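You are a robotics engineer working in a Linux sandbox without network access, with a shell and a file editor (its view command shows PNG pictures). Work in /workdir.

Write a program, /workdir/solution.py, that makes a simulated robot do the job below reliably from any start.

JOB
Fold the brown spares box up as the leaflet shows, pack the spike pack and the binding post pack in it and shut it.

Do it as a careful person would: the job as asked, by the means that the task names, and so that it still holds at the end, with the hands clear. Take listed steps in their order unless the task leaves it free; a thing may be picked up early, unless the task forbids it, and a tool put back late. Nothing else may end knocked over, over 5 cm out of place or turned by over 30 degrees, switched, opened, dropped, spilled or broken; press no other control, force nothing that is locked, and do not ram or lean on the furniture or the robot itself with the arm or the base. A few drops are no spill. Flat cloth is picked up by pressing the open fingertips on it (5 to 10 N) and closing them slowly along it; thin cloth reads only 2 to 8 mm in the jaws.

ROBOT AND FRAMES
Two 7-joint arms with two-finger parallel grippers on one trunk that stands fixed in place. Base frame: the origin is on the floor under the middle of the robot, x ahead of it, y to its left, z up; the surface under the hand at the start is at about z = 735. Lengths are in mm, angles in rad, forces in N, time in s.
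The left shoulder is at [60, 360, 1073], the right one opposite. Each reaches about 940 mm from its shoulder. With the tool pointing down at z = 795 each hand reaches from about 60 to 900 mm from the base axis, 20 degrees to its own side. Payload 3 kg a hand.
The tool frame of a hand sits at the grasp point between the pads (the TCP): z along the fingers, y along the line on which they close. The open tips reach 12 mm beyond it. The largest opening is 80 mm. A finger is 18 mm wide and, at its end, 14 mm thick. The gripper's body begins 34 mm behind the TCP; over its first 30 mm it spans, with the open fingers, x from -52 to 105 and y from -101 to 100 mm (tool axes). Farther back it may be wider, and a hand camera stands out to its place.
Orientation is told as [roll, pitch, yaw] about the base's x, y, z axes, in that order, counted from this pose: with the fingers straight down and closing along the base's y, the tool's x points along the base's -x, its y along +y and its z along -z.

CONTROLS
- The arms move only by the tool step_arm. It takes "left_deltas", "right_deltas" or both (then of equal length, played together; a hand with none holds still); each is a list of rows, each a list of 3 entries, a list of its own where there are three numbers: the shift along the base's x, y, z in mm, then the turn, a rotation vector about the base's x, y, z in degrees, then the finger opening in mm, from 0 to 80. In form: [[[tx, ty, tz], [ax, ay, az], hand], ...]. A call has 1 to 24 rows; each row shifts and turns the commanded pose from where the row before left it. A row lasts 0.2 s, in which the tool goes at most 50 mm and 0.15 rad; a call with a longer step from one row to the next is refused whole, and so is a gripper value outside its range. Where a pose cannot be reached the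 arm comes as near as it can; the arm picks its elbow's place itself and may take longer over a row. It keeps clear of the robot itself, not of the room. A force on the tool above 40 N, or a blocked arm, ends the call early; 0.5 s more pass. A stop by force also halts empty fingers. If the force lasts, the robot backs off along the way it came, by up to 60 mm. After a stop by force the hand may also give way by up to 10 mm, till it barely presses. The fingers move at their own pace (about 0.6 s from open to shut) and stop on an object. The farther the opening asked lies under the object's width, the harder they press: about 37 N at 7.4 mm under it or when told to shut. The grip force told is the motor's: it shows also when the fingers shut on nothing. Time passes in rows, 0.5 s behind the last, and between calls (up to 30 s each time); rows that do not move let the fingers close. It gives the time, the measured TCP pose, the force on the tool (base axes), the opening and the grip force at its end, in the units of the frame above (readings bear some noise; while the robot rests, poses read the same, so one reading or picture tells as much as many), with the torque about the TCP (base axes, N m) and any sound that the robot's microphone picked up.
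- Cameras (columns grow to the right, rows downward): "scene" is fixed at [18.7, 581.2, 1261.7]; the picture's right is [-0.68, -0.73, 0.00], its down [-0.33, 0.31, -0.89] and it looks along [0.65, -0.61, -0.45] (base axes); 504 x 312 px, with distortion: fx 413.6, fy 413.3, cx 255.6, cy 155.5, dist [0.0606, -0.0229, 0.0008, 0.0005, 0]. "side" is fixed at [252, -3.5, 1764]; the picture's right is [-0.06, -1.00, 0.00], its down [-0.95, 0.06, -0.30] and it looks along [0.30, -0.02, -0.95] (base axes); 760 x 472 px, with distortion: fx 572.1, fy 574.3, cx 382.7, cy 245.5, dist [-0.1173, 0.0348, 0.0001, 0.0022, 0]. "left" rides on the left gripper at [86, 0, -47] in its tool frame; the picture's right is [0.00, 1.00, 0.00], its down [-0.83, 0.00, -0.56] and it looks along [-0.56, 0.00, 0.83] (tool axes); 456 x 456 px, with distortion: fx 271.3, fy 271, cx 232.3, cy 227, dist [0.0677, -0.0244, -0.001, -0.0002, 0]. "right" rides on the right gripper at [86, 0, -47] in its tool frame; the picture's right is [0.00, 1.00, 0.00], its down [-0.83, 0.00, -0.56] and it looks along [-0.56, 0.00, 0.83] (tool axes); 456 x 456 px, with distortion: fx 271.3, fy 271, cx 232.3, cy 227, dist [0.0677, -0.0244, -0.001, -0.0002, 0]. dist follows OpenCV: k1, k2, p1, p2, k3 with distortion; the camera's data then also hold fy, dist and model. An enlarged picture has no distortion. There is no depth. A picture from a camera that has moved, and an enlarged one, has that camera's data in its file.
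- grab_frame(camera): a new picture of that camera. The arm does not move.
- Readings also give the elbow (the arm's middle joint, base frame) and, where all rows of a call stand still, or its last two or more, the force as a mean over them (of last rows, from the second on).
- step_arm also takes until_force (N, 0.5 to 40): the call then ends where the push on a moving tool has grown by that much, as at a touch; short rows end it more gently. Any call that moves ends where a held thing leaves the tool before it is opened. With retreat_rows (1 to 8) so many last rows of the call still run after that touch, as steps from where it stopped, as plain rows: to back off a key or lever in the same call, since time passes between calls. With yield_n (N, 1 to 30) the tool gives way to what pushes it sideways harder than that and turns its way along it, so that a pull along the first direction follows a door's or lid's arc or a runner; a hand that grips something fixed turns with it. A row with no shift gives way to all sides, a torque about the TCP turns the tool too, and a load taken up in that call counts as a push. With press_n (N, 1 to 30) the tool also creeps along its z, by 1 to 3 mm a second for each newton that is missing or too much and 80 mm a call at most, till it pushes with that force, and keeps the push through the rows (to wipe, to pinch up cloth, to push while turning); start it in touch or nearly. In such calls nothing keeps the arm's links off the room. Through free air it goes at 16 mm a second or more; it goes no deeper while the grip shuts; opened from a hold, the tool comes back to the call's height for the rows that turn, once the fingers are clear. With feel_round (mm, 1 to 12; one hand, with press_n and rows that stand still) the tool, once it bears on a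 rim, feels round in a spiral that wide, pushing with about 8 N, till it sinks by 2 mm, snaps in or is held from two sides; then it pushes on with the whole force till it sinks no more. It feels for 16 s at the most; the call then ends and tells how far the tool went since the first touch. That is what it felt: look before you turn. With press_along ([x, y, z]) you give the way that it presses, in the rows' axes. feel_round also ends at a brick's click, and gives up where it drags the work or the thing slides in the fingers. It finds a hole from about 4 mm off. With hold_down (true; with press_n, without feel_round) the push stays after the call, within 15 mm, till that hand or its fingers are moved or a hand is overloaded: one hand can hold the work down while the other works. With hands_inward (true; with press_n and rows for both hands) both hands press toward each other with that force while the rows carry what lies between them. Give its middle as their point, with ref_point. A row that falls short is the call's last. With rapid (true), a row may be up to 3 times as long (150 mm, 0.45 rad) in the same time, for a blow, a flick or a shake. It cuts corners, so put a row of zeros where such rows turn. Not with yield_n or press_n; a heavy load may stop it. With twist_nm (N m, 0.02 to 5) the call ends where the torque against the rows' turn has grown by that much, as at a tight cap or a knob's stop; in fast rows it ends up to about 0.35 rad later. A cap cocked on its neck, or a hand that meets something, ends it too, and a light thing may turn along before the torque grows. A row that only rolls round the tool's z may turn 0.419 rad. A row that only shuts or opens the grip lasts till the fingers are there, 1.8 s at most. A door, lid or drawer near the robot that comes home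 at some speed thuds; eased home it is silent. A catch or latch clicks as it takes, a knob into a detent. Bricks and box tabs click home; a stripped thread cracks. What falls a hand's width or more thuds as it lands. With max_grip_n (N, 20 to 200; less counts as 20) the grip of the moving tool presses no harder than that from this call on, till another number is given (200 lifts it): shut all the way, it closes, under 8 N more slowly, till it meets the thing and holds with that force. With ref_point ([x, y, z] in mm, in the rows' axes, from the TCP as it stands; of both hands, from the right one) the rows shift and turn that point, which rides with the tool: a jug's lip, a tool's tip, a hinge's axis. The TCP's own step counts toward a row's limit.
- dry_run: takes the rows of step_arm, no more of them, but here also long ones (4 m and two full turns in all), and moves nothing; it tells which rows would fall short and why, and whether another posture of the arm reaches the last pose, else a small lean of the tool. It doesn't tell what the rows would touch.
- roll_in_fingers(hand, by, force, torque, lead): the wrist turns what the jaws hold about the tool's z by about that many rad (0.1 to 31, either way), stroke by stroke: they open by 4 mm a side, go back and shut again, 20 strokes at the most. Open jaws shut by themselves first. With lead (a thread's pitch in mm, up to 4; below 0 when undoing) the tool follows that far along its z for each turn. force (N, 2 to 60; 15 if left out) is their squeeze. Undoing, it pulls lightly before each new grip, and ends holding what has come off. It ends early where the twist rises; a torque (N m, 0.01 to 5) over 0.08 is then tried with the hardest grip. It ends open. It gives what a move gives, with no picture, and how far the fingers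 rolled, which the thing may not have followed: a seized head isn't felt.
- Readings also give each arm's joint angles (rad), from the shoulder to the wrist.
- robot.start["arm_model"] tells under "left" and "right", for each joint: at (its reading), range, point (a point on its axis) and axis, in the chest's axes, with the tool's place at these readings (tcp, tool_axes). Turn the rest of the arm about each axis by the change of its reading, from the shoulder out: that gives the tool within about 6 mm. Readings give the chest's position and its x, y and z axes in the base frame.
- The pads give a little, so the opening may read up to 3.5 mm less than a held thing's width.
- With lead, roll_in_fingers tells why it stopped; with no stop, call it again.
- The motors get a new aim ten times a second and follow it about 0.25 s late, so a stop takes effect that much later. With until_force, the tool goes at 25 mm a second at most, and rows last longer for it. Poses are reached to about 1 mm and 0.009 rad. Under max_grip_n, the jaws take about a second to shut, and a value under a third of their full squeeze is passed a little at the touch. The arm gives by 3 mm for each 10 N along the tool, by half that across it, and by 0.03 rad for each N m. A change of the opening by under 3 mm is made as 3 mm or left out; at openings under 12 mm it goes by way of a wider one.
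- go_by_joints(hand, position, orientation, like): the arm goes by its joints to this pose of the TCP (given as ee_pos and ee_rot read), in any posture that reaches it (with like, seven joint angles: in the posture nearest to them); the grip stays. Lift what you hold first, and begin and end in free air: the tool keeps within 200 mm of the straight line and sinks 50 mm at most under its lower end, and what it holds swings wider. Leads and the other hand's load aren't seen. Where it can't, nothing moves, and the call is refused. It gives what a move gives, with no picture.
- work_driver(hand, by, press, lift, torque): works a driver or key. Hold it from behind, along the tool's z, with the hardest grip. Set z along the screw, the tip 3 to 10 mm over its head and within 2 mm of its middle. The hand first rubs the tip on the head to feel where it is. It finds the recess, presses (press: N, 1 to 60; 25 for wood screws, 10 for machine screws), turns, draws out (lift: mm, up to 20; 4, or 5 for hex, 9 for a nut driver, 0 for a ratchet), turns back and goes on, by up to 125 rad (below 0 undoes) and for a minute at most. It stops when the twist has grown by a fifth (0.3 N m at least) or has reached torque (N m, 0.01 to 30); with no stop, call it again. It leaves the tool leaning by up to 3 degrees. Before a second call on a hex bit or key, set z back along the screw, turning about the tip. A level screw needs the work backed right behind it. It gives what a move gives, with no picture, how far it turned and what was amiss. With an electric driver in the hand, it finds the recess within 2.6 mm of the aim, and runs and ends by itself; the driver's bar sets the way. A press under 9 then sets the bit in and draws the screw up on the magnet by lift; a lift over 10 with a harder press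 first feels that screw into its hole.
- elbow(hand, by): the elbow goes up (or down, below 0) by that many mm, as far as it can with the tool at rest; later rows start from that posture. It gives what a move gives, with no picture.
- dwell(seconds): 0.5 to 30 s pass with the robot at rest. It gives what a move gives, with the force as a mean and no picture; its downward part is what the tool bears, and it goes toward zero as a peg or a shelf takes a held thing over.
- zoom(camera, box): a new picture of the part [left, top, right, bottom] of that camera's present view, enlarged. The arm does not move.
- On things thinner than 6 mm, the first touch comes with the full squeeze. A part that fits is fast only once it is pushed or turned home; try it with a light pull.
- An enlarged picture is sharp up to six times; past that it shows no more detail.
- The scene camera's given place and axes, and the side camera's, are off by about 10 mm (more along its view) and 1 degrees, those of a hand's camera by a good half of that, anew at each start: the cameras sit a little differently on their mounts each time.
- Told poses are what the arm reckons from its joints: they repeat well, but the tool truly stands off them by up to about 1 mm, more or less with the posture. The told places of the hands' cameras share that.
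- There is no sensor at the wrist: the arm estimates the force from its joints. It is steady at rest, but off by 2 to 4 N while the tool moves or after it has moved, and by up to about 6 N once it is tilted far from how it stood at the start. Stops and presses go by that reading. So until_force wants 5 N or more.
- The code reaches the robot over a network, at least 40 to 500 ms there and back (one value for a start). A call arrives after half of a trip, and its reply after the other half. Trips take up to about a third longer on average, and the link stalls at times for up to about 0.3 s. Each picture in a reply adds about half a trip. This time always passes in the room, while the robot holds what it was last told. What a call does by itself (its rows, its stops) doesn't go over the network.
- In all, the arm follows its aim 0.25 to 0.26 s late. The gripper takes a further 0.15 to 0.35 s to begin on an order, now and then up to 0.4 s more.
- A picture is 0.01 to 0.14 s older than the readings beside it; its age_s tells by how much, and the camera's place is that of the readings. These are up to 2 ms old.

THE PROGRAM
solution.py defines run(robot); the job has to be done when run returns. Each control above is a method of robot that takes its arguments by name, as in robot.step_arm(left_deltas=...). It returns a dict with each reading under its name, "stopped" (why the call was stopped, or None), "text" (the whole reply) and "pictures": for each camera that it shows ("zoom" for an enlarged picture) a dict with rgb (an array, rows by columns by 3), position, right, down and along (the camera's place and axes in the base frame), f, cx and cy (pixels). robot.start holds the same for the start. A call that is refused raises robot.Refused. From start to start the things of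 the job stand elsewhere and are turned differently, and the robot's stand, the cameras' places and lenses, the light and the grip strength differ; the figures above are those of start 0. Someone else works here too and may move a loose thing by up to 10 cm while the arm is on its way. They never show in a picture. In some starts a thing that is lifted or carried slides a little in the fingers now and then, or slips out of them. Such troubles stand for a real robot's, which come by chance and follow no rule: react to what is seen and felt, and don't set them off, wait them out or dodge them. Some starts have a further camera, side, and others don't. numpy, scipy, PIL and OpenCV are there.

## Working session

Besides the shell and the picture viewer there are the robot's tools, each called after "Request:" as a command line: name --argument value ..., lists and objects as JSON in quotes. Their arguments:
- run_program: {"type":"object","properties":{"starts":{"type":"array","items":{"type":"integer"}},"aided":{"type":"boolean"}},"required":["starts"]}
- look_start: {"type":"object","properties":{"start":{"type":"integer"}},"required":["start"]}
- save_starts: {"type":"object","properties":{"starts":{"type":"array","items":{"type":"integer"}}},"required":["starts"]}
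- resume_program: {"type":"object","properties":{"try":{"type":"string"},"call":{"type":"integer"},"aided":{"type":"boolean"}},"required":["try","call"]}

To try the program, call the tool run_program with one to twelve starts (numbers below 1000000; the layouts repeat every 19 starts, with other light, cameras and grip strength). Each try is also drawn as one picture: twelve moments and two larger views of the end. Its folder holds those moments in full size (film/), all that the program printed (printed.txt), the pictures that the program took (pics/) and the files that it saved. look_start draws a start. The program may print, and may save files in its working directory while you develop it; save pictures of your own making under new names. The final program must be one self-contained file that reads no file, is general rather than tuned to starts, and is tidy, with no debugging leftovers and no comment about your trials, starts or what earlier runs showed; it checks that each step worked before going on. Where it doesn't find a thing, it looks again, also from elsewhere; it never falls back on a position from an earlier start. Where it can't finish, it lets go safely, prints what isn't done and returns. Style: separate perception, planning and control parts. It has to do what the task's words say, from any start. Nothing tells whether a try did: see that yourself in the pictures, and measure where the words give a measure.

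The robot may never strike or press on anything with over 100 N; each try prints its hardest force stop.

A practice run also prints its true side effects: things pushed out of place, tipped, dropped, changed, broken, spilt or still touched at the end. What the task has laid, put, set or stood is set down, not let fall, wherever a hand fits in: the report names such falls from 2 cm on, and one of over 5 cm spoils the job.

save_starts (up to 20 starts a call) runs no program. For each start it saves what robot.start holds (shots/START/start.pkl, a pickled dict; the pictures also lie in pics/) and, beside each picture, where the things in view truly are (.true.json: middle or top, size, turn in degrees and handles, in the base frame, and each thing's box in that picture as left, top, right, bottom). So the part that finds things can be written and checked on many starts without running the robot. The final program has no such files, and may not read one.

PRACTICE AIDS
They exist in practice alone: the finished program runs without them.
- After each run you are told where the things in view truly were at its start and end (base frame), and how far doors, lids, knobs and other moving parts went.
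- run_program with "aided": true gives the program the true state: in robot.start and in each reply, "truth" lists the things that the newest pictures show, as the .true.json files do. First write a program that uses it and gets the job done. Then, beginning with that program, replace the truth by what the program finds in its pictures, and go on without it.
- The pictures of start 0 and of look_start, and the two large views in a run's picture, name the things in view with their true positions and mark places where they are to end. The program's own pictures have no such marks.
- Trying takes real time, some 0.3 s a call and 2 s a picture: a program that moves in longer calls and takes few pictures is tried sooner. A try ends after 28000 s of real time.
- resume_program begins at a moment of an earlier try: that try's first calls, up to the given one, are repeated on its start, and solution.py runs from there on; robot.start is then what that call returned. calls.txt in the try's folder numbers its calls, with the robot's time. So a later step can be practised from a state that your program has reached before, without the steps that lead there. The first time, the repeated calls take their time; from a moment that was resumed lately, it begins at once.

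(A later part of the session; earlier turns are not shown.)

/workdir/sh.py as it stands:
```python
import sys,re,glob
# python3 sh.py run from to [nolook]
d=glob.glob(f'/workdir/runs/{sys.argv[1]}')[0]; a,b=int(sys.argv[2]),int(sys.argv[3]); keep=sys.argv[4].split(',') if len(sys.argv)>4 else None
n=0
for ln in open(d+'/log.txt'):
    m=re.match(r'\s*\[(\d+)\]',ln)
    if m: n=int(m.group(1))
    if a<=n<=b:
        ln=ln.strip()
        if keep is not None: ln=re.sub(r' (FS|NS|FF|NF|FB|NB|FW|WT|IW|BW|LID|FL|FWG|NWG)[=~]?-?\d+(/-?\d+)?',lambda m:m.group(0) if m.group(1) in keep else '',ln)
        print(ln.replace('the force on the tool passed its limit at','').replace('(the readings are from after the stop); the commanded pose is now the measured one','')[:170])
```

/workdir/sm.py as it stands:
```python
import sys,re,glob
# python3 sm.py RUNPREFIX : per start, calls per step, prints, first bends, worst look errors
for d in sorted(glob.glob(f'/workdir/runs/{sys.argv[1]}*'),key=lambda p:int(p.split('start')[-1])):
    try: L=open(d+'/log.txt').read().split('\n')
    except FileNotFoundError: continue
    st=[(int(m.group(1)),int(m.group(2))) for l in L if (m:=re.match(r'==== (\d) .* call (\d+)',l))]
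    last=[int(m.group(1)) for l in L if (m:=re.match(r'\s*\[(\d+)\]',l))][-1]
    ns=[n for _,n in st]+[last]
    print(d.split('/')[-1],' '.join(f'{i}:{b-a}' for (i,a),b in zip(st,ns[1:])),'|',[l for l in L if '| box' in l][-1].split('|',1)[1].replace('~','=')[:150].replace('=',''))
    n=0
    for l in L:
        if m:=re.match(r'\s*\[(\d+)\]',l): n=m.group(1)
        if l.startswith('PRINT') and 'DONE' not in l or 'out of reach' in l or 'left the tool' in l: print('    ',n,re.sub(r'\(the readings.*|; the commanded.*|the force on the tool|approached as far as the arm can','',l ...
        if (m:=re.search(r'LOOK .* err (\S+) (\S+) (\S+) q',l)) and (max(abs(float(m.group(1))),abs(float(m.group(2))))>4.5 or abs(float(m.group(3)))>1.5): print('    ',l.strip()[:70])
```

```bash
cd /workdir && cat src/b_see.py
```

```text
# ======================================================================== perception

CARD_TONE = 0.40
MAP_CELL = 4.0
MAP_X = np.arange(200.0, 1000.0, MAP_CELL)
MAP_Y = np.arange(-720.0, 620.0, MAP_CELL)


def hand_solids(opening, with_camera):
    """Boxes that cover a hand and its wrist, in the tool frame."""
    half = opening / 2
    solids = [cuboid((-33, 33), (-103, 103), (-115, -33)), cuboid((-54, -24), (-22, 22), (-80, -41)),
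              cuboid((-62, 62), (-62, 62), (-330, -115))]
    for sign in (1, -1):
        solids += [cuboid((-12, 12), (sign * (half - 2), sign * (half + 18)), (-8, TIP + 2)),
                   cuboid((-13, 13), (sign * (half - 2), sign * (half + 30)), (-35, -8))]
    return solids + ([cuboid((30, 108), (-24, 24), (-115, -31))] if with_camera else [])


class Camera:
    """What is learned about a hand camera: the error of its mount and the colour that grey has in it."""

    def __init__(self):
        self.mount = np.zeros(6)
        self.cast = None


class View:
    """One picture of a hand camera, freed of distortion and split into colours."""

    def __init__(self, camera, picture, robot_solids):
        self.camera = camera
        self.focal = vec(picture['f'], picture.get('fy', picture['f']))
        self.centre = vec(picture['cx'], picture['cy'])
        self.told_position = np.asarray(picture['position'], float)
        self.told_axes = np.column_stack([picture['right'], picture['down'], picture['along']])
        self.shape = picture['rgb'].shape[:2]
        matrix = vec((self.focal[0], 0, self.centre[0]), (0, self.focal[1], self.centre[1]), (0, 0, 1))
        maps = cv2.initUndistortRectifyMap(matrix, np.asarray(picture.get('dist', np.zeros(5)), float), None,
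                                           matrix, self.shape[::-1], cv2.CV_32FC1)
        rgb = cv2.remap(picture['rgb'].astype(np.float32), *maps, cv2.INTER_LINEAR)
        inside = (maps[0] > 1) & (maps[0] < self.shape[1] - 2) & (maps[1] > 1) & (maps[1] < self.shape[0] - 2)
        self.clear = inside & ~self.draw(robot_solids)
        self.classify(rgb)

    def classify(self, rgb):
        logs = np.log(cv2.GaussianBlur(rgb, (0, 0), 0.7) + 4)
        tones = logs[..., :1] - logs[..., 1:]
        if self.camera.cast is None:
            self.camera.cast = self.find_cast(tones[self.clear & (rgb[..., 1] > 50)])
        redness, tone = np.moveaxis(tones - self.camera.cast, 2, 0)
        self.warmth = rgb[..., 0] - rgb[..., 2] * math.exp(self.camera.cast[1])
        self.card = (tone > CARD_TONE) & (redness < np.minimum(0.6 * tone + 0.1, 1.0))
        self.bench = (np.abs(tone) < 0.15) & (np.abs(redness) < 0.1) & self.clear
        self.pack = {'binding post pack': (redness > np.clip(0.7 * tone, 0.45, 1.1)) & self.clear,
                     'spike pack': (redness < -0.3) & (tone < 0.3 + redness / 2) & self.clear}

    @staticmethod
    def find_cast(tones):
        """The bench is the least warm of the large plain areas."""
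        plain = tones[np.abs(tones[:, 1]) < 0.3]
        cool = plain[np.abs(plain[:, 1] - np.percentile(plain[:, 1], 25)) < 0.07]
        return np.median(cool, axis=0)

    def pose(self, mount=None):
        mount = self.camera.mount if mount is None else mount
        return (self.told_position + self.told_axes @ mount[:3],
                self.told_axes @ cv2.Rodrigues(np.radians(mount[3:]))[0])

    def local(self, points, mount=None):
        position, axes = self.pose(mount)
        return (points - position) @ axes

    def pixels(self, local):
        return self.centre + self.focal * local[..., :2] / np.maximum(local[..., 2:], 1.0)

    def project(self, points, mount=None):
        return self.pixels(self.local(points, mount))

    def on_level(self, pixels, z):
        """Where the rays through these pixels meet a level plane."""
        position, axes = self.pose()
        rays = np.column_stack([(pixels - self.centre) / self.focal, np.ones(len(pixels))]) @ axes.T
        return position + rays * ((z - position[2]) / np.minimum(rays[:, 2:], -1e-3))

    def draw(self, solids, near=8.0):
        """The pixels that these convex solids cover."""
        mask = np.zeros(self.shape, np.uint8)
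        for solid in solids:
            local = self.local(solid)
            front, behind = local[local[:, 2] > near], local[local[:, 2] <= near]
            if len(front) == 0:
                continue
            cuts = [a + (b - a) * (near - a[2]) / (b[2] - a[2]) for a in front for b in behind]
            pixels = self.pixels(np.vstack([front] + cuts))
            cv2.fillConvexPoly(mask, cv2.convexHull(np.round(pixels * 16).astype(np.int32)), 1, shift=4)
        return mask > 0

    @staticmethod
    def sample(image, pixels):
        pixels = pixels.astype(np.float32)
        return cv2.remap(image.astype(np.float32), pixels[..., 0], pixels[..., 1], cv2.INTER_LINEAR)

    def from_above(self, mask):
        """A mask laid onto the map of the bench; rows go along x."""
        cells = np.stack(np.meshgrid(MAP_X, MAP_Y, [BENCH_Z], indexing='ij'), axis=-1)[:, :, 0]
        local = self.local(cells)
        return (self.sample(mask, self.pixels(local)) > 0.5) & (local[..., 2] > 20)


Matches = namedtuple('Matches', 'view which normal pixel expected')


def match_outline(view, place, folds, reach):
    """Find the edge of the card near each point of the outline that the model shows in this view."""
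    which = np.arange(len(RIM_POINT))
    axes, shifts = rim_frames(place, folds, which)
    points = turned(axes, RIM_POINT) + shifts
    sight = view.pose()[0] - points
    cut, face = turned(axes, RIM_CUT), turned(axes, RIM_FACE)
    local = view.local(points)
    pixel = view.pixels(local)
    tangent = view.project(points + turned(axes, RIM_ALONG)) - pixel
    length = np.linalg.norm(tangent, axis=1) + 1e-9
    normal = np.column_stack([tangent[:, 1], -tangent[:, 0]]) / length[:, None]
    normal *= np.sign(np.sum(normal * (view.project(points + cut + face) - pixel), axis=1))[:, None]
    on_outline = (np.sum(sight * cut, axis=1) > 0) != (np.sum(sight * face, axis=1) > 0)
    keep = on_outline & (local[:, 2] > 30) & (length > 0.25) & np.all((pixel > 4) & (pixel < view.shape[0] - 5), axis=1)
    which, pixel, normal = which[keep], pixel[keep], normal[keep]
    if len(which) == 0:
        return Matches(view, which, normal, pixel, 0)

    def profile(image, steps):
        return view.sample(image, pixel[:, None] + normal[:, None] * np.asarray(steps, float)[:, None])

    covered = view.draw(panel_solids(place, folds))
    keep = ((profile(covered, (2, 3, 4, 5)).max(axis=1) < 0.5) & (profile(covered, (-3, -2)).min(axis=1) > 0.5)
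            & (profile(view.clear, (-4, 0, 4)).min(axis=1) > 0.9))
    steps = np.arange(-reach - 3, reach + 4)
    card, warmth, clear = (profile(image, steps) for image in (view.card, view.warmth, view.clear))
    at = np.arange(3, len(steps) - 3)
    is_edge = ((card[:, at - 2] > 0.5) & (card[:, at - 3] > 0.5) & (card[:, at + 2] < 0.5) & (card[:, at + 3] < 0.5)
               & (clear[:, at + 3] > 0.9))
    drop = np.where(is_edge, warmth[:, at - 1] - warmth[:, at + 1], 0) / (1 + (steps[at] / (1.5 * reach)) ** 2)
    best = at[drop.argmax(axis=1)]
    window = np.take_along_axis(warmth, best[:, None] + np.arange(-3, 4), axis=1)
    inner, outer = window[:, :2].mean(axis=1), window[:, -2:].mean(axis=1)
    share = np.clip((window[:, 2:5] - outer[:, None]) / np.maximum(inner - outer, 1)[:, None], -0.1, 1.1)
    offset = steps[best] + share.sum(axis=1) - 1.5
    found = keep & (drop.max(axis=1) > 0) & (inner - outer > 6)
    return Matches(view, which[found], normal[found], (pixel + normal * offset[:, None])[found], int(keep.sum()))


class BoxEstimate:
    """The place of the box and the angles of its creases, kept up to date from pictures."""

    def __init__(self):
        self.place = None
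        self.folds = dict.fromkeys(CREASES, 0.0)
        self.doubt = dict.fromkeys(CREASES, 0.0)

    def expect(self, name, angle, doubt=3.0):
        self.folds[name], self.doubt[name] = angle, doubt

    def trust(self, doubt):
        """The creases folded so far have been measured and will stay much as they are."""
        self.doubt = {name: min(old, doubt) for name, old in self.doubt.items()}

    def fit(self, views, reaches=(14, 7, 4, 3), cameras=()):
        """Fit the place, the folded creases and the mounts of these cameras to the outline; tell the share that fits."""
        loose = [name for name in CREASES if self.doubt[name] > 0]
        prior = vec(*self.place, *[self.folds[name] for name in loose], *[0] * 6 * len(cameras))
        spread = vec(30, 30, 10, *[self.doubt[name] for name in loose], *(6, 6, 8, 0.8, 0.8, 0.8) * len(cameras))
        state = np.concatenate([prior[:3 + len(loose)]] + [camera.mount for camera in cameras])

        def unpack(x):
            mounts = dict(zip(cameras, x[3 + len(loose):].reshape(-1, 6)))
            return Place(*x[:3]), {**self.folds, **dict(zip(loose, x[3:]))}, mounts

        def misses(x):
            place, folds, mounts = unpack(x)
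            return np.concatenate([np.sum(m.normal * (m.view.project(rim_points(place, folds, m.which),
                                                                     mounts.get(m.view.camera)) - m.pixel), axis=1)
                                   for m in matches])

        for reach in reaches:
            matches = [match_outline(view, *unpack(state)[:2], reach) for view in views]
            if sum(len(m.which) for m in matches) < 25:
                return 0.0
            for scale in (reach / 2, reach / 4, reach / 6):
                miss = misses(state)
                slopes = np.column_stack([(misses(state + 0.01 * e) - miss) / 0.01 for e in np.eye(len(state))])
                weighted = slopes.T / (1 + (miss / scale) ** 2)
                state = state - np.linalg.solve(weighted @ slopes + np.diag(spread ** -2.0),
                                                weighted @ miss + (state - prior) / spread ** 2)
            for camera, mount in unpack(state)[2].items():
                camera.mount = mount
        self.place, self.folds, _ = unpack(state)
        return float(np.sum(np.abs(misses(state)) < 1.2) / max(sum(m.expected for m in matches), 60))

    def search(self, views, yaws):
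        """Set the place to where the model's outline best covers the card seen anywhere on the bench."""
        card = np.any([view.from_above(view.card & view.clear) for view in views], axis=0)
        other = np.any([view.from_above(~view.card & view.clear) for view in views], axis=0)
        seen = np.where(other, -1, card).astype(np.float32)
        eye = np.mean([view.pose()[0] for view in views], axis=0)
        here = self.place or Place(eye[0], eye[1], 0)
        half, best = 105, -np.inf
        for yaw in yaws:
            shape = np.zeros((2 * half + 1,) * 2, np.uint8)
            for solid in panel_solids(here._replace(yaw=yaw), self.folds):
                shadow = eye + (solid - eye) * (eye[2] - BENCH_Z) / np.maximum(eye[2] - solid[:, 2:], 30)
                cells = (shadow - here.origin)[:, 1::-1] / MAP_CELL + half
                cv2.fillConvexPoly(shape, cv2.convexHull(np.round(cells).astype(np.int32)), 1)
            pattern = 2.0 * shape - cv2.dilate(shape, np.ones((13, 13), np.uint8))
            score = cv2.filter2D(seen, -1, pattern.astype(np.float32), borderType=cv2.BORDER_CONSTANT)
            if score.max() > best:
                best = score.max()
                i, j = np.unravel_index(score.argmax(), score.shape)
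                self.place = Place(MAP_X[i], MAP_Y[j], yaw)

    def mismatch(self, views, folds):
        """How many pixels disagree with the model at these crease angles."""
        solids = list(panel_solids(self.place, {**self.folds, **folds}))
        return sum(np.count_nonzero((view.draw(solids) != view.card) & view.clear) for view in views)

    def choose(self, views, options):
        """Take that set of crease angles which explains the pictures best."""
        self.folds.update(min(options, key=lambda folds: self.mismatch(views, folds)))


Sighting = namedtuple('Sighting', 'place miss')


def find_pack(view, name, floor=0.0):
    """Where a pack lies flat, this high over the bench, and by how many mm its outline misses; None if not seen."""
    length, width, height = PACK_SIZE[name]
    corners = cuboid((-length / 2, length / 2), (-width / 2, width / 2), (floor, floor + height))
    directions = vec(*[(cos(a), sin(a)) for a in range(0, 360, 10)]).T
    mask = cv2.morphologyEx(view.pack[name].astype(np.uint8), cv2.MORPH_OPEN, np.ones((2, 2), np.uint8), anchor=(0, 0))
    mask &= view.pack[name]
    gap = int(view.focal[0] * 16 / (view.pose()[0][2] - BENCH_Z)) | 1
    count, labels = cv2.connectedComponents(cv2.dilate(mask, np.ones((gap, gap), np.uint8)))
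    found = []
    for label in range(1, count):
        pixels = np.argwhere((labels == label) & (mask > 0))[:, ::-1].astype(float)
        if len(pixels) < 80:
            continue
        reach = (pixels @ directions).max(axis=0)
        x, y, _ = view.on_level(pixels.mean(axis=0, keepdims=True), BENCH_Z + floor + height)[0]

        def misses(place):
            return (view.project(Place(*place).to_base(corners)) @ directions).max(axis=0) - reach

        fit = min((least_squares(misses, (x, y, yaw), loss='soft_l1') for yaw in (0, 45, 90, 135)),
                  key=lambda result: result.cost)
        place = Place(*fit.x[:2], wrap(fit.x[2], 180))
        miss = np.mean(np.abs(fit.fun)) * math.dist(view.pose()[0], place.origin) / view.focal[0]
        covered = view.draw([place.to_base(corners)])
        if miss < 7.5 and np.mean(mask[covered]) > 0.35 and np.mean(view.clear[covered]) > 0.97:
            found.append(Sighting(place, float(miss)))
    return min(found, key=lambda item: item.miss, default=None)


class Bench:
    """The front edge of the bench, and the things on it that are neither the box nor a pack."""

    def __init__(self, views, box_solids):
        bare = np.any([view.from_above(view.bench) for view in views], axis=0)
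        seen = np.any([view.from_above(view.clear & ~view.card) for view in views], axis=0)
        middle = np.abs(MAP_Y) < 400
        share = bare[:, middle].sum(axis=1) / np.maximum(seen[:, middle].sum(axis=1), 30)
        span = 12
        rises = [share[i:i + span].mean() - share[max(i - span, 0):i].mean() for i in range(1, len(share) - span)]
        self.edge = float(MAP_X[1 + int(np.argmax(rises))] - MAP_CELL / 2)
        covered = np.zeros_like(bare)
        for view in views:
            known = view.draw(box_solids) | np.any(list(view.pack.values()), axis=0)
            known = cv2.dilate(known.astype(np.uint8), np.ones((21, 21), np.uint8)) > 0
            covered |= view.from_above(view.clear & ~view.bench & ~known)
        things = covered & ~bare & (MAP_X > self.edge + 20)[:, None]
        things = cv2.morphologyEx(things.astype(np.uint8), cv2.MORPH_OPEN, np.ones((4, 4), np.uint8))
        self.distance = cv2.distanceTransform(1 - things, cv2.DIST_L2, 5) * MAP_CELL

    def room(self, points):
        """How far each of these points is from the nearest thing."""
        cells = np.round((points - (MAP_X[0], MAP_Y[0])) / MAP_CELL).astype(int)
        return self.distance[tuple(np.clip(cells, 0, np.array(self.distance.shape) - 1).T)]
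```

```bash
cd /workdir && python3 sm.py 070; grep -n "====" runs/070_start11/log.txt; python3 sh.py 070_start11 318 400 BW,LID,FL,FWG,NWG,FB,NB,FS,NS
```

```text
070_start7 0:12 1:57 2:78 3:58 4:68 5:32 6:49 7:28 8:32 9:31 |  FS90 NS90 FF90 NF90 FB90 NB90 FW89 WT89 IW90 BW88 LID95 FL85 FWG95 NWG89 | box 546 -100 -0.0
     21 !! stopped in row 1 (left hand): the held thing left the tool
     22 PRINT laying out: the binding post pack is not in the fingers
070_start11 0:12 1:31 2:48 3:58 4:67 5:32 6:49 7:28 8:32 9:198 |  FS88 NS88 FF90 NF90 FB104 NB104 FW90 WT76 IW103 BW12 LID77 FL56 FWG98 NWG97 | box 583 -116 0.2
     430 PRINT shutting the lid: stopped in row 9 (right hand):  passed its limit at 40 N 
     [447] LOOK r at 565 -101 11.3 err -18.4 -26.2 11.2 q 0.55 BW55/13 LID3
     466 PRINT shutting the lid: stopped in row 9 (right hand):  passed its limit at 41 N 
     [483] LOOK r at 562 -99 12.0 err -19.8 -25.8 12.2 q 0.53 BW55/13 LID34
     502 PRINT shutting the lid: stopped in row 9 (right hand):  passed its limit at 44 N 
     [519] LOOK r at 592 -89 -6.4 err 11.0 -15.5 -6.4 q 0.51 BW50/12 LID38/
     553 PRINT FAILED in 9 shut the lid: shutting the lid: no success in 6 tries
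070_start12 0:12 1:46 2:63 3:59 4:63 5:32 6:49 7:28 8:32 9:46 |  FS90 NS90 FF90 NF90 FB90 NB90 FW89 WT88 IW92 BW88 LID95 FL85 FWG96 NWG93 | box 586 -45 -1.0
     392 PRINT shutting the lid: stopped in row 8 (left hand):  passed its limit at 40 N 
070_start13 0:12 1:37 2:63 3:58 4:67 5:28 6:49 7:28 8:32 9:31 |  FS90 NS90 FF90 NF90 FB90 NB90 FW89 WT88 IW91 BW88 LID95 FL85 FWG94 NWG94 | box 586 -6 -0.3
070_start14 0:12 1:48 2:48 3:59 4:68 5:33 6:49 7:28 8:32 9:31 |  FS90 NS90 FF90 NF90 FB90 NB90 FW89 WT88 IW91 BW88 LID94 FL86 FWG95 NWG96 | box 592 -59 -1.0
     204 !! stopped in row 4 (left hand): the held thing left the tool
070_start15 0:12 1:38 2:63 3:59 4:83 5:32 6:105 |  FS90 NS90 FF90 NF90 FB85 NB85 FW89 WT88 IW91 FL55 | box 491 -142 2.5
     317 PRINT creasing the near wing: stopped in row 2 (left hand):  passed its limit at 48 N 
     389 PRINT FAILED in 6 crease the wings: creasing the near wing: no success in 6 tries
1:==== 0 find the blank call 0
13:==== 1 lay the blank square call 12
45:==== 2 fold the sides up call 43
95:==== 3 fold the ears in call 91
155:==== 4 roll the front wall over and lock its tabs call 149
225:==== 5 crease the flap call 216
259:==== 6 crease the wings call 248
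310:==== 7 raise the back wall call 297
340:==== 8 pack the two packs call 325
378:==== 9 shut the lid call 357
[318] 658s L(0,82,56.0) F0,1,4 w40 g0 R(41,-35,142.3) F2,-3,2 w72 g0 | FS=90 NS=90 FB=146 NB~85 LID=87 FL=50 FWG=114 NWG=113 | box 586 -72 -1.2
[319] 664s R(43,-245,135.1) F2,-0,-0 w72 g0 | FS=90 NS=90 FB~146 NB=88 LID=45 FL=50 FWG=98 NWG=97 | box 586 -72 -1.2
[320] 665s R(0,-367,269.9) F2,-1,-0 w72 g0 | FS=90 NS=90 FB=87 NB=88 BW=21 LID~45 FL=50 FWG=98 NWG~97 | box 586 -72 -1.2
[321] 668s L(1,83,55.9) F0,1,-0 w64 g0 | FS=90 NS=90 FB=87 NB=88 BW=21 LID~45 FL=50 FWG=98 NWG~97 | box 585 -72 -1.1
[322] 668s L(1,83,90.9) F1,1,-1 w64 g0 | FS=90 NS=90 FB=87 NB=88 BW=21 LID~45 FL=50 FWG=98 NWG~97 | box 585 -72 -1.1
[323] 669s L(1,83,111.4) F1,0,-1 w64 g0 | FS=90 NS=90 FB=87 NB=88 BW=21 LID~45 FL=50 FWG=98 NWG~97 | box 585 -72 -1.1
[324] 671s L(-130,112,149.5) F1,-0,-1 w80 g0 | FS=90 NS=90 FB~87 NB=88 BW~21 LID=45 FL=50 FWG=98 NWG=97 | box 585 -72 -1.1
[325] LOOK l at 585 -73 -1.3 err 0.1 -0.5 -0.1 q 0.94 0.94 BW25/21 LID39/45 FL55/50 FWG98/98 NWG94/97
[325] end of step at 585 -73 -1.3 err 0.1 -0.5 -0.1 q  BW25/21 LID39/45 FL55/50 FWG98/98 NWG94/97
==== 8 pack the two packs call 325
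[326] 674s L(202,301,110.5) F-0,0,-1 w74 g0 | FS~90 NS~90 FB~87 NB~88 BW~21 LID=45 FL=50 FWG=98 NWG=97 | box 585 -72 -1.1
pack 327 bindi [793. 227. -70.] miss 1.2 ([793.0, 228.0, 746.0], -69.0)
[328] 676s L(203,301,55.0) F-0,1,1 w74 g0 | FS~90 NS~90 FB~87 NB~88 BW~21 LID=45 FL=50 FWG=98 NWG=97 | box 585 -72 -1.1
pack 329 bindi [793. 227. -69.] miss 0.9 ([793.0, 228.0, 746.0], -69.0)
[330] 677s L(202,304,36.1) F0,-0,0 w74 g0 | FS~90 NS~90 FB~87 NB~88 BW~21 LID=45 FL=50 FWG=98 NWG=97 | box 585 -72 -1.1
[331] 679s L(203,303,5.6) F0,1,2 w74 g0 | FS~90 NS~90 FB~87 NB~88 BW~21 LID=45 FL=50 FWG=98 NWG=97 | box 585 -72 -1.1
[332] 682s L(203,303,5.8) F1,1,2 w48 g21 | FS~90 NS~90 FB~87 NB~88 BW~21 LID=45 FL=50 FWG=98 NWG=97 | box 585 -72 -1.1
[333] 683s L(203,303,75.1) F1,1,-1 w48 g20 | FS~90 NS~90 FB~87 NB~88 BW~21 LID=45 FL=50 FWG=98 NWG=97 | box 585 -72 -1.1
[334] 686s L(32,21,77.8) F0,1,-0 w47 g20 | FS=90 NS=90 FB=87 NB=88 BW=21 LID=45 FL~50 FWG=98 NWG~97 | box 585 -72 -1.1
[335] 688s L(31,18,26.0) F-1,1,0 w47 g21 | FS=90 NS=90 FB=87 NB=88 BW=21 LID=45 FL~50 FWG=98 NWG~97 | box 585 -72 -1.1
[336] 690s L(31,19,15.5) F-0,1,1 w47 g20 | FS=90 NS=90 FB=87 NB=88 BW=21 LID=45 FL~50 FWG=98 NWG~97 | box 585 -72 -1.1
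!! stopped in row 5 (left hand): the force on the tool changed by as much as was asked; the commanded pose now lies on the row's line, as far along as the tool got
[337] 692s L(31,19,15.5) F-0,1,1 w58 g0 | FS=90 NS=90 FB=87 NB=88 BW=21 LID=45 FL~50 FWG=98 NWG~97 | box 585 -72 -1.1
[338] 693s L(31,20,105.2) F0,1,-1 w58 g0 | FS=90 NS=90 FB=87 NB=88 BW=21 LID=45 FL~50 FWG=98 NWG~97 | box 585 -72 -1.1
[339] 694s L(30,20,110.7) F-2,0,0 w58 g0 | FS=90 NS=90 FB=87 NB=88 BW=21 LID=45 FL~50 FWG=98 NWG~97 | box 585 -72 -1.1
[340] 695s L(1,40,149.9) F2,-0,-0 w79 g0 | FS=90 NS=90 FB=87 NB=88 BW=21 LID~45 FL=50 FWG=98 NWG~97 | box 585 -72 -1.1
[341] LOOK l at 585 -73 -1.4 err -0.6 -0.6 -0.3 q 0.89 BW23/21 LID42/45 FL55/50 FWG98/98 NWG94/97
pack 341 bindi [616. -53.  89.] miss 2.0 ([617.0, -53.0, 749.0], 89.0)
[342] 698s L(120,213,109.9) F-0,1,-0 w69 g0 | FS=90 NS~90 FB~87 NB~88 BW~21 LID=45 FL=50 FWG=98 NWG=97 | box 585 -72 -1.1
pack 343 spike [708. 139.  -0.] miss 1.3 ([709.0, 139.0, 746.0], 0.0)
[344] 700s L(119,213,54.9) F-0,-0,-0 w69 g0 | FS=90 NS~90 FB~87 NB~88 BW~21 LID=45 FL=50 FWG=98 NWG=97 | box 585 -72 -1.1
pack 345 spike [708. 139.   0.] miss 1.0 ([709.0, 139.0, 746.0], 0.0)
[346] 701s L(120,214,36.8) F0,1,-1 w69 g0 | FS=90 NS~90 FB~87 NB~88 BW~21 LID=45 FL=50 FWG=98 NWG=97 | box 585 -72 -1.1
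[347] 703s L(119,213,5.2) F-0,2,-0 w69 g0 | FS=90 NS~90 FB~87 NB~88 BW~21 LID=45 FL=50 FWG=98 NWG=97 | box 585 -72 -1.1
[348] 706s L(119,214,5.5) F-0,1,-0 w44 g21 | FS=90 NS~90 FB~87 NB~88 BW~21 LID=45 FL=50 FWG=98 NWG=97 | box 585 -72 -1.1
[349] 707s L(119,214,75.4) F1,1,-2 w44 g20 | FS=90 NS~90 FB~87 NB~88 BW~21 LID=45 FL=50 FWG=98 NWG=97 | box 585 -72 -1.1
[350] 710s L(-31,-34,76.2) F1,1,-1 w44 g20 | FS=90 NS=90 FB=87 NB=88 BW=21 LID=45 FL~50 FWG~98 NWG=97 | box 585 -72 -1.1
[351] 712s L(-32,-37,27.0) F-0,1,-1 w44 g20 | FS=90 NS=90 FB=87 NB=88 BW=21 LID=45 FL~50 FWG~98 NWG=97 | box 585 -72 -1.1
[352] 713s L(-31,-35,8.7) F-1,0,2 w44 g20 | FS=90 NS=90 FB=87 NB=88 BW=21 LID=45 FL~50 FWG~98 NWG=97 | box 585 -72 -1.1
[353] 715s L(-31,-35,7.9) F-0,0,-0 w54 g0 | FS=90 NS=90 FB=87 NB=88 BW=21 LID=45 FL~50 FWG~98 NWG=97 | box 585 -72 -1.1
[354] 716s L(-32,-35,105.3) F1,1,-1 w54 g0 | FS=90 NS=90 FB=87 NB=88 BW=21 LID=45 FL~50 FWG=98 NWG=97 | box 585 -72 -1.1
[355] 717s L(-32,-35,111.1) F1,1,-1 w54 g0 | FS=90 NS=90 FB=87 NB=88 BW=21 LID=45 FL~50 FWG=98 NWG=97 | box 585 -72 -1.1
[356] 718s L(0,39,149.2) F-0,1,-0 w80 g0 | FS=90 NS=90 FB=87 NB=88 BW=21 LID~45 FL=50 FWG=98 NWG~97 | box 585 -72 -1.1
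[357] LOOK l at 585 -72 -1.3 err -0.1 -0.3 -0.2 q 0.87 BW21/21 LID44/45 FL55/50 FWG98/98 NWG94/97
pack 357 bindi [616. -53.  89.] miss 2.1 ([617.0, -53.0, 749.0], 89.0)
pack 357 spike [ 553. -108.   87.] miss 1.9 ([554.0, -106.0, 749.0], 88.0)
[357] end of step at 585 -72 -1.3 err -0.1 -0.3 -0.2 q  BW21/21 LID44/45 FL55/50 FWG98/98 NWG94/97
==== 9 shut the lid call 357
[358] 720s L(-1,79,130.3) F-1,1,0 w50 g0 | FS=90 NS=90 FB=87 NB=88 BW=21 LID~45 FL=50 FWG~98 NWG=97 | box 585 -72 -1.1
[359] LOOK l at 585 -72 -1.3 err -0.3 -0.1 -0.2 q 1.00 BW21/21 LID44/45 FL55/50 FWG98/98 NWG94/97
[360] 722s L(1,80,66.7) F2,1,-0 w40 g0 | FS=90 NS=90 FB=87 NB=88 BW=21 LID~45 FL=50 FWG=98 NWG~97 | box 585 -72 -1.1
[361] 724s L(0,81,57.4) F2,-0,5 w40 g0 | FS=90 NS=90 FB=87 NB=88 BW=21 LID~45 FL=50 FWG=98 NWG~97 | box 585 -72 -1.1
[362] 726s R(42,-315,76.9) F1,-2,1 w72 g0 | FS=90 NS=90 FB=87 NB=88 BW~21 LID=45 FL=50 FWG=98 NWG~97 | box 585 -72 -1.1
[363] 732s R(41,-157,188.2) F1,-3,0 w72 g0 | FS=90 NS=90 FB~87 NB=88 BW~21 LID=58 FL=50 FWG=98 NWG=97 | box 585 -72 -1.1
[364] 735s R(42,-38,144.1) F3,-2,5 w72 g0 | FS=90 NS=92 FB=146 NB~88 BW~21 LID=90 FL=50 FWG=114 NWG=130 | box 585 -72 -1.1
[365] 738s R(41,-55,111.8) F3,-1,2 w72 g0 | FS=90 NS~92 FB=153 NB~88 BW=33 LID=104 FL=50 FWG=112 NWG=137 | box 585 -73 -1.0
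[366] 738s L(-1,81,89.0) F0,0,-1 w40 g0 | FS=90 NS~92 FB=153 NB~88 BW=33 LID=104 FL=50 FWG=112 NWG=137 | box 585 -73 -1.0
[367] 740s L(-0,158,168.1) F-0,2,-1 w40 g0 | FS=90 NS=92 FB=154 NB=123 BW=33 LID=104 FL=50 FWG=112 NWG=137 | box 586 -72 -1.1
[368] LOOK l at 585 -74 -1.4 err -0.3 -1.4 -0.3 q 0.91 BW87/33 LID42/104 FL55/50 FWG98/112 NWG94/137
[369] 742s R(42,-30,80.7) F2,-3,4 w72 g0 | FS=90 NS~92 FB=170 NB=125 BW=37 LID=119 FL=50 FWG=108 NWG=163 | box 586 -72 -1.2
[370] 746s R(-7,-70,65.6) F3,-2,3 w72 g0 | FS=90 NS=92 FB=170 NB=131 BW=39 LID=117 FL=50 FWG=105 NWG=158 | box 591 -70 -1.0
[371] LOOK l at 591 -70 -1.1 err -0.1 -0.6 -0.1 q 0.79 BW84/39 LID64/117 FL55/50 FWG98/105 NWG94/158
[372] 748s R(-6,-74,62.2) F1,-5,4 w72 g0 | FS=90 NS=92 FB=169 NB=135 BW=33 LID=118 FL=50 FWG=105 NWG=149 | box 598 -56 -0.7
[373] 750s L(-5,106,67.8) F0,1,1 w40 g0 | FS~90 NS~92 FB=169 NB=136 BW=33 LID=118 FL=50 FWG=104 NWG=148 | box 597 -56 -0.6
[374] 753s L(-4,67,59.5) F0,2,0 w40 g0 | FS~90 NS~92 FB=169 NB=136 BW=33 LID=118 FL=50 FWG=104 NWG=148 | box 597 -55 -0.8
[375] 754s R(-6,-72,60.1) F1,-4,3 w72 g0 | FS~90 NS~92 FB=171 NB=138 BW=34 LID=120 FL=50 FWG=104 NWG=153 | box 597 -55 -0.8
[376] 755s R(-6,-71,60.4) F0,-3,8 w72 g1 | FS~90 NS~92 FB=172 NB=145 BW=35 LID=121 FL=50 FWG=104 NWG=149 | box 597 -55 -0.6
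[377] 756s R(-6,-71,56.8) F1,-5,7 w71 g0 | FS~90 NS~92 FB=172 NB=172 BW=32 LID=126 FL=44 FWG=106 NWG=111 | box 598 -55 -0.8
[378] 758s L(-5,84,62.1) F-1,0,-0 w40 g0 | FS~90 NS~92 FB=172 NB=172 BW=33 LID=126 FL=45 FWG=107 NWG=111 | box 598 -55 -0.8
[379] 759s R(-6,-69,56.1) F-2,-2,12 w72 g1 | FS~90 NS~92 FB=172 NB=172 BW=34 LID=127 FL=45 FWG=110 NWG=111 | box 598 -55 -0.8
[380] 760s R(-6,-68,56.5) F0,-3,15 w72 g0 | FS~90 NS~92 FB=172 NB=172 BW=36 LID=127 FL=45 FWG=116 NWG=116 | box 598 -55 -0.8
[381] 761s R(-6,-68,57.5) F-4,-6,21 w71 g0 | FS~90 NS~92 FB=172 NB=172 BW=36 LID=128 FL=45 FWG=116 NWG=116 | box 598 -55 -0.8
[382] 762s L(-5,124,128.2) F0,1,-1 w40 g0 | FS=88 NS=88 FB=172 NB=172 BW=36 LID=128 FL=45 FWG=117 NWG=117 | box 598 -55 -0.7
[383] 764s R(-6,-71,58.3) F2,4,6 w72 g3 | FS=88 NS=88 FB=172 NB=172 BW=36 LID=128 FL=45 FWG=117 NWG=117 | box 598 -57 -0.7
[384] 765s R(-8,-75,150.7) F2,-1,1 w72 g0 | FS~88 NS~88 FB=152 NB=153 BW=29 LID=100 FL=47 FWG=105 NWG=104 | box 598 -58 -0.8
[385] 767s L(-136,99,150.1) F-1,-1,-1 w80 g0 | FS=89 NS=89 FB=151 NB=152 BW=28 LID=100 FL=47 FWG=105 NWG=104 | box 598 -57 -0.7
[386] LOOK l at 597 -59 -0.9 err -0.9 -1.5 -0.2 q 0.72 0.72 BW65/28 LID61/100 FL55/47 FWG98/105 NWG94/104
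pack 386 bindi [643. -49.   2.] miss 4.2 ([629.0, -37.0, 749.0], 89.0)
pack 386 spike [567. -66. -83.] miss 4.4 ([564.0, -61.0, 749.0], 72.0)
[387] 769s L(-1,77,130.3) F-1,1,0 w40 g0 | FS~89 NS~89 FB=151 NB=152 BW=28 LID=101 FL=47 FWG=105 NWG=104 | box 598 -58 -0.8
[388] LOOK l at 598 -58 -0.6 err 0.1 -0.7 0.2 q 0.80 BW65/28 LID61/101 FL55/47 FWG98/105 NWG94/104
[389] 771s L(-1,79,65.8) F0,1,-0 w40 g0 | FS=89 NS=89 FB~151 NB~152 BW=27 LID=101 FL=47 FWG=105 NWG=104 | box 598 -57 -0.7
[390] 773s L(1,79,58.2) F-2,-0,7 w40 g2 | FS=89 NS=89 FB~151 NB~152 BW=27 LID=101 FL=47 FWG=105 NWG=104 | box 598 -57 -0.7
[391] 777s R(44,-316,77.1) F2,-2,1 w72 g0 | FS=89 NS=89 FB=103 NB=103 BW=18 LID=78 FL~47 FWG=98 NWG~104 | box 598 -57 -0.7
[392] 782s R(43,-156,188.3) F3,-3,-2 w72 g0 | FS=89 NS=89 FB=103 NB~103 BW~18 LID=78 FL=49 FWG=98 NWG=97 | box 598 -57 -0.9
[393] 786s R(43,-38,143.5) F2,-1,3 w72 g0 | FS=89 NS=89 FB=158 NB~103 BW~18 LID=118 FL=57 FWG=103 NWG=103 | box 598 -58 -0.9
[394] 788s R(43,-53,117.8) F3,-3,2 w72 g0 | FS=89 NS=89 FB=162 NB~103 BW=14 LID=119 FL=56 FWG=104 NWG~103 | box 598 -58 -0.7
[395] 789s L(1,80,89.1) F1,-1,-1 w40 g0 | FS=89 NS~89 FB=163 NB~103 BW=18 LID=117 FL=56 FWG=103 NWG=103 | box 598 -58 -0.8
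[396] 790s L(-1,159,168.2) F2,2,-1 w40 g0 | FS=89 NS~89 FB=163 NB=163 BW=19 LID=116 FL=56 FWG=103 NWG=103 | box 598 -58 -0.8
[397] LOOK l at 598 -59 -0.7 err -0.4 -1.2 0.0 q 0.70 BW90/19 LID61/116 FL55/56 FWG98/103 NWG94/103
[398] 793s R(42,-30,80.7) F1,-2,4 w72 g0 | FS=89 NS~89 FB=171 NB=172 BW=28 LID=126 FL=56 FWG=102 NWG=102 | box 598 -58 -0.8
[399] 796s R(0,-67,65.4) F3,-3,0 w72 g0 | FS=89 NS=89 FB=172 NB=172 BW=29 LID=126 FL=56 FWG=102 NWG=102 | box 598 -58 -0.7
[400] LOOK l at 598 -59 -0.7 err -0.1 -0.9 0.1 q 0.80 BW82/29 LID62/126 FL55/56 FWG98/102 NWG94/102
```

```bash
cd /workdir && python3 sh.py 070_start11 297 319 BW,LID,FL,FWG,NWG,FB,NB; echo; python3 sh.py 070_start13 $(grep "==== 7" runs/070_start13/log.txt | awk '{print $NF}') $(grep "==== 8" runs/070_start13/log.txt | awk '{print $NF}') BW,LID,FL,FWG,NWG,FB,NB; ls runs/070_start11 runs/070_start11/film
```

```text
[297] LOOK r at 585 -71 -1.0 err -0.8 -1.0 -0.1 q 1.00 1.00 FL55/56 FWG97/98 NWG94/93
[297] end of step at 585 -71 -1.0 err -0.8 -1.0 -0.1 q  FL55/56 FWG97/98 NWG94/93
==== 7 raise the back wall call 297
[298] 606s L(-1,-142,5.7) F-1,1,4 w80 g0 | FB=85 NB=85 FL=56 FWG=98 NWG=93 | box 586 -70 -0.9
[299] 607s L(-2,-143,89.5) F1,-1,-1 w80 g0 | FB=85 NB=85 FL=56 FWG=98 NWG=93 | box 586 -70 -0.9
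[300] 608s L(-2,-143,90.6) F1,-1,-1 w80 g0 | FB=85 NB=85 FL=56 FWG=98 NWG=93 | box 586 -70 -0.9
[301] 610s L(-1,78,129.5) F0,-0,0 w43 g0 | FB~85 NB=85 FL=56 FWG=98 NWG=93 | box 586 -70 -0.9
[302] LOOK l at 585 -69 -0.9 err -0.2 1.0 0.0 q 1.00 FL55/56 FWG97/98 NWG94/93
[303] 612s L(0,81,65.7) F-0,1,-1 w40 g0 | FB=85 NB~85 FL=56 FWG=98 NWG=93 | box 586 -70 -0.9
[304] 613s L(0,81,56.7) F-2,3,7 w40 g1 | FB=85 NB=85 FL=56 FWG=98 NWG~93 | box 586 -71 -0.9
[305] 617s R(1,-317,44.3) F1,-2,-1 w50 g0 | FB=85 NB~85 FL=56 FWG=98 NWG=93 | box 586 -70 -0.9
[306] 618s R(-0,-303,18.9) F3,-2,2 w50 g0 | FB=85 NB~85 FL=56 FWG=98 NWG=93 | box 586 -70 -0.9
[307] 622s R(-0,-305,19.1) F2,-4,1 w3 g21 | FB=85 NB~85 FL=75 FWG=98 NWG=93 | box 586 -70 -0.9
[308] 627s R(-1,-202,187.7) F0,-2,1 w3 g21 | FB=85 NB~85 LID=37 FL=52 FWG=97 NWG=93 | box 587 -70 -0.9
[309] 629s R(0,-158,210.4) F1,-4,-1 w3 g20 | FB=85 NB~85 LID=47 FL=47 FWG=97 NWG=93 | box 586 -70 -1.1
[310] 634s L(0,82,56.9) F1,2,6 w40 g0 R(0,-157,210.5) F1,-4,-1 w3 g21 | FB=85 NB~85 LID=47 FL=47 FWG=97 NWG=93 | box 586 -71 -1.1
[311] 638s R(-0,-257,142.2) F1,-1,-1 w3 g21 | FB=85 NB~85 LID=27 FL=50 FWG=97 NWG=93 | box 586 -71 -0.8
[312] 640s R(-0,-257,142.7) F2,-0,-2 w40 g0 | FB=85 NB~85 LID=24 FL=50 FWG=97 NWG=93 | box 586 -71 -0.8
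[313] 641s R(-1,-257,202.6) F2,-1,-0 w40 g0 | FB=85 NB~85 LID=21 FL=50 FWG=97 NWG=93 | box 586 -71 -0.8
[314] 645s R(43,-313,76.5) F1,-2,1 w72 g0 | FB=85 NB~85 LID=21 FL=50 FWG=97 NWG=93 | box 586 -71 -0.8
[315] 650s R(42,-153,188.3) F2,-3,0 w72 g0 | FB=85 NB~85 LID=55 FL=50 FWG=97 NWG=93 | box 586 -72 -1.1
[316] 654s R(41,-34,142.6) F3,-3,3 w71 g0 | FB=146 NB~85 LID=86 FL=50 FWG=114 NWG=113 | box 586 -72 -1.2
[317] 655s R(41,-34,142.4) F3,-3,2 w72 g0 | FB=146 NB~85 LID=86 FL=50 FWG=114 NWG=113 | box 586 -72 -1.2
[318] 658s L(0,82,56.0) F0,1,4 w40 g0 R(41,-35,142.3) F2,-3,2 w72 g0 | FB=146 NB~85 LID=87 FL=50 FWG=114 NWG=113 | box 586 -72 -1.2
[319] 664s R(43,-245,135.1) F2,-0,-0 w72 g0 | FB~146 NB=88 LID=45 FL=50 FWG=98 NWG=97 | box 586 -72 -1.2

[314] LOOK r at 580 -16 -0.1 err -1.3 -0.4 -0.0 q 0.95 0.95 FL55/56 FWG93/94 NWG94/94
[314] end of step at 580 -16 -0.1 err -1.3 -0.4 -0.0 q  FL55/56 FWG93/94 NWG94/94
==== 7 raise the back wall call 314
[315] 708s L(-1,-142,5.6) F2,-0,2 w80 g0 | FB=84 NB=85 FL=56 FWG=94 NWG=94 | box 581 -16 -0.0
[316] 709s L(-1,-141,89.7) F2,-1,1 w80 g0 | FB=84 NB=85 FL=56 FWG=94 NWG=94 | box 581 -16 -0.0
[317] 710s L(-1,-142,91.0) F1,-0,0 w80 g0 | FB=84 NB=85 FL=56 FWG=94 NWG=94 | box 581 -16 -0.0
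[318] 712s L(-1,79,130.3) F2,-0,-0 w40 g0 | FB~84 NB=85 FL=56 FWG=94 NWG=94 | box 581 -16 -0.0
[319] LOOK l at 580 -16 -0.2 err -1.1 -0.7 -0.2 q 1.00 FL55/56 FWG93/94 NWG94/94
[320] 715s L(-1,79,65.1) F1,-1,1 w40 g0 | FB=84 NB=85 FL=56 FWG=94 NWG~94 | box 581 -16 -0.0
[321] 716s L(-0,80,56.7) F0,-1,7 w40 g0 | FB=84 NB=85 FL=56 FWG=94 NWG~94 | box 581 -16 -0.1
[322] 721s R(-3,-319,44.8) F-0,0,2 w50 g0 | FB~84 NB=85 FL=56 FWG=94 NWG=94 | box 582 -16 -0.1
[323] 723s R(-2,-305,19.3) F-1,0,1 w50 g0 | FB~84 NB=85 FL=56 FWG=94 NWG=94 | box 582 -16 -0.1
[324] 726s R(-2,-306,19.5) F-1,-1,1 w3 g24 | FB~84 NB=85 FL=75 FWG=94 NWG=94 | box 582 -16 -0.1
[325] 731s R(-2,-204,188.2) F-1,-3,1 w3 g24 | FB=86 NB~85 LID=23 FL=55 FWG=94 NWG=94 | box 582 -15 -0.2
[326] 733s R(-2,-159,210.1) F-1,-3,1 w3 g24 | FB=87 NB~85 LID=24 FL=52 FWG=94 NWG=94 | box 582 -15 -0.2
[327] 739s L(0,80,56.9) F1,-2,7 w40 g0 R(-2,-160,210.3) F-1,-3,1 w3 g24 | FB=87 NB~85 LID=23 FL=52 FWG=94 NWG=94 | box 582 -15 -0.2
[328] 742s R(-3,-259,143.6) F-1,1,0 w3 g24 | FB~87 NB=86 LID=13 FL=54 FWG=94 NWG=94 | box 582 -15 0.0
[329] 744s R(-2,-260,143.3) F-1,1,1 w40 g0 | FB~87 NB=86 LID=9 FL=54 FWG=94 NWG=94 | box 582 -15 -0.2
[330] 746s R(-1,-259,203.5) F-0,-0,1 w40 g0 | FB~87 NB=86 LID=9 FL=54 FWG=94 NWG=94 | box 582 -15 -0.2
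[331] 750s R(42,-315,76.4) F0,0,2 w72 g0 | FB~87 NB=86 LID=9 FL=54 FWG=94 NWG=94 | box 582 -15 -0.2
[332] 756s R(40,-157,188.9) F-1,-3,0 w72 g0 | FB=88 NB~86 LID=22 FL=54 FWG=94 NWG=94 | box 582 -16 -0.2
[333] 759s R(39,-39,143.1) F-1,-3,3 w72 g0 | FB=90 NB~86 LID=34 FL=54 FWG=94 NWG=94 | box 582 -16 -0.2
[334] 760s R(39,-39,143.3) F-2,-3,3 w72 g0 | FB=90 NB~86 LID=34 FL=54 FWG=94 NWG=94 | box 582 -16 -0.2
[335] 764s L(0,80,56.8) F2,-1,7 w40 g0 R(40,-39,143.3) F-1,-3,3 w72 g0 | FB=90 NB~86 LID=34 FL=54 FWG=94 NWG=94 | box 582 -16 -0.2
[336] 769s R(40,-249,136.1) F-1,2,2 w72 g0 | FB=86 NB~86 LID=14 FL=55 FWG=94 NWG=94 | box 582 -16 -0.2
[337] 771s R(-3,-371,270.6) F-0,0,-0 w72 g0 | FB=86 NB=86 BW=38 LID=14 FL=55 FWG~94 NWG~94 | box 582 -16 -0.1
[338] 774s L(1,81,57.1) F2,-1,1 w64 g0 | FB=86 NB=86 BW=38 LID=14 FL=55 FWG~94 NWG~94 | box 582 -16 -0.1
[339] 775s L(0,81,91.5) F1,-2,0 w64 g0 | FB=86 NB=86 BW=38 LID=14 FL=55 FWG~94 NWG~94 | box 582 -16 -0.1
[340] 776s L(1,81,111.0) F1,-1,0 w64 g0 | FB=86 NB=86 BW=38 LID~14 FL=55 FWG=94 NWG~94 | box 582 -16 -0.1
[341] 778s L(-132,110,150.1) F1,0,1 w80 g0 | FB~86 NB=86 BW~38 LID=14 FL=55 FWG=94 NWG=94 | box 582 -16 -0.2
[342] LOOK l at 581 -16 -0.2 err -0.3 -0.7 -0.0 q 0.92 0.92 BW37/38 LID15/14 FL55/55 FWG94/94 NWG94/94
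[342] end of step at 581 -16 -0.2 err -0.3 -0.7 -0.0 q  BW37/38 LID15/14 FL55/55 FWG94/94 NWG94/94
==== 8 pack the two packs call 342
runs/070_start11:
calls.txt
film
film.png
log.txt
meta.pkl
pics
printed.txt
solution.py
state1.pkl
state2.pkl
state3.pkl
state4.pkl
state5.pkl
state6.pkl
state7.pkl
state8.pkl
state9.pkl

runs/070_start11/film:
00_0s.png
01_37s.png
02_76s.png
03_119s.png
04_172s.png
05_242s.png
06_380s.png
07_524s.png
08_687s.png
09_803s.png
10_940s.png
11_1085s.png
```

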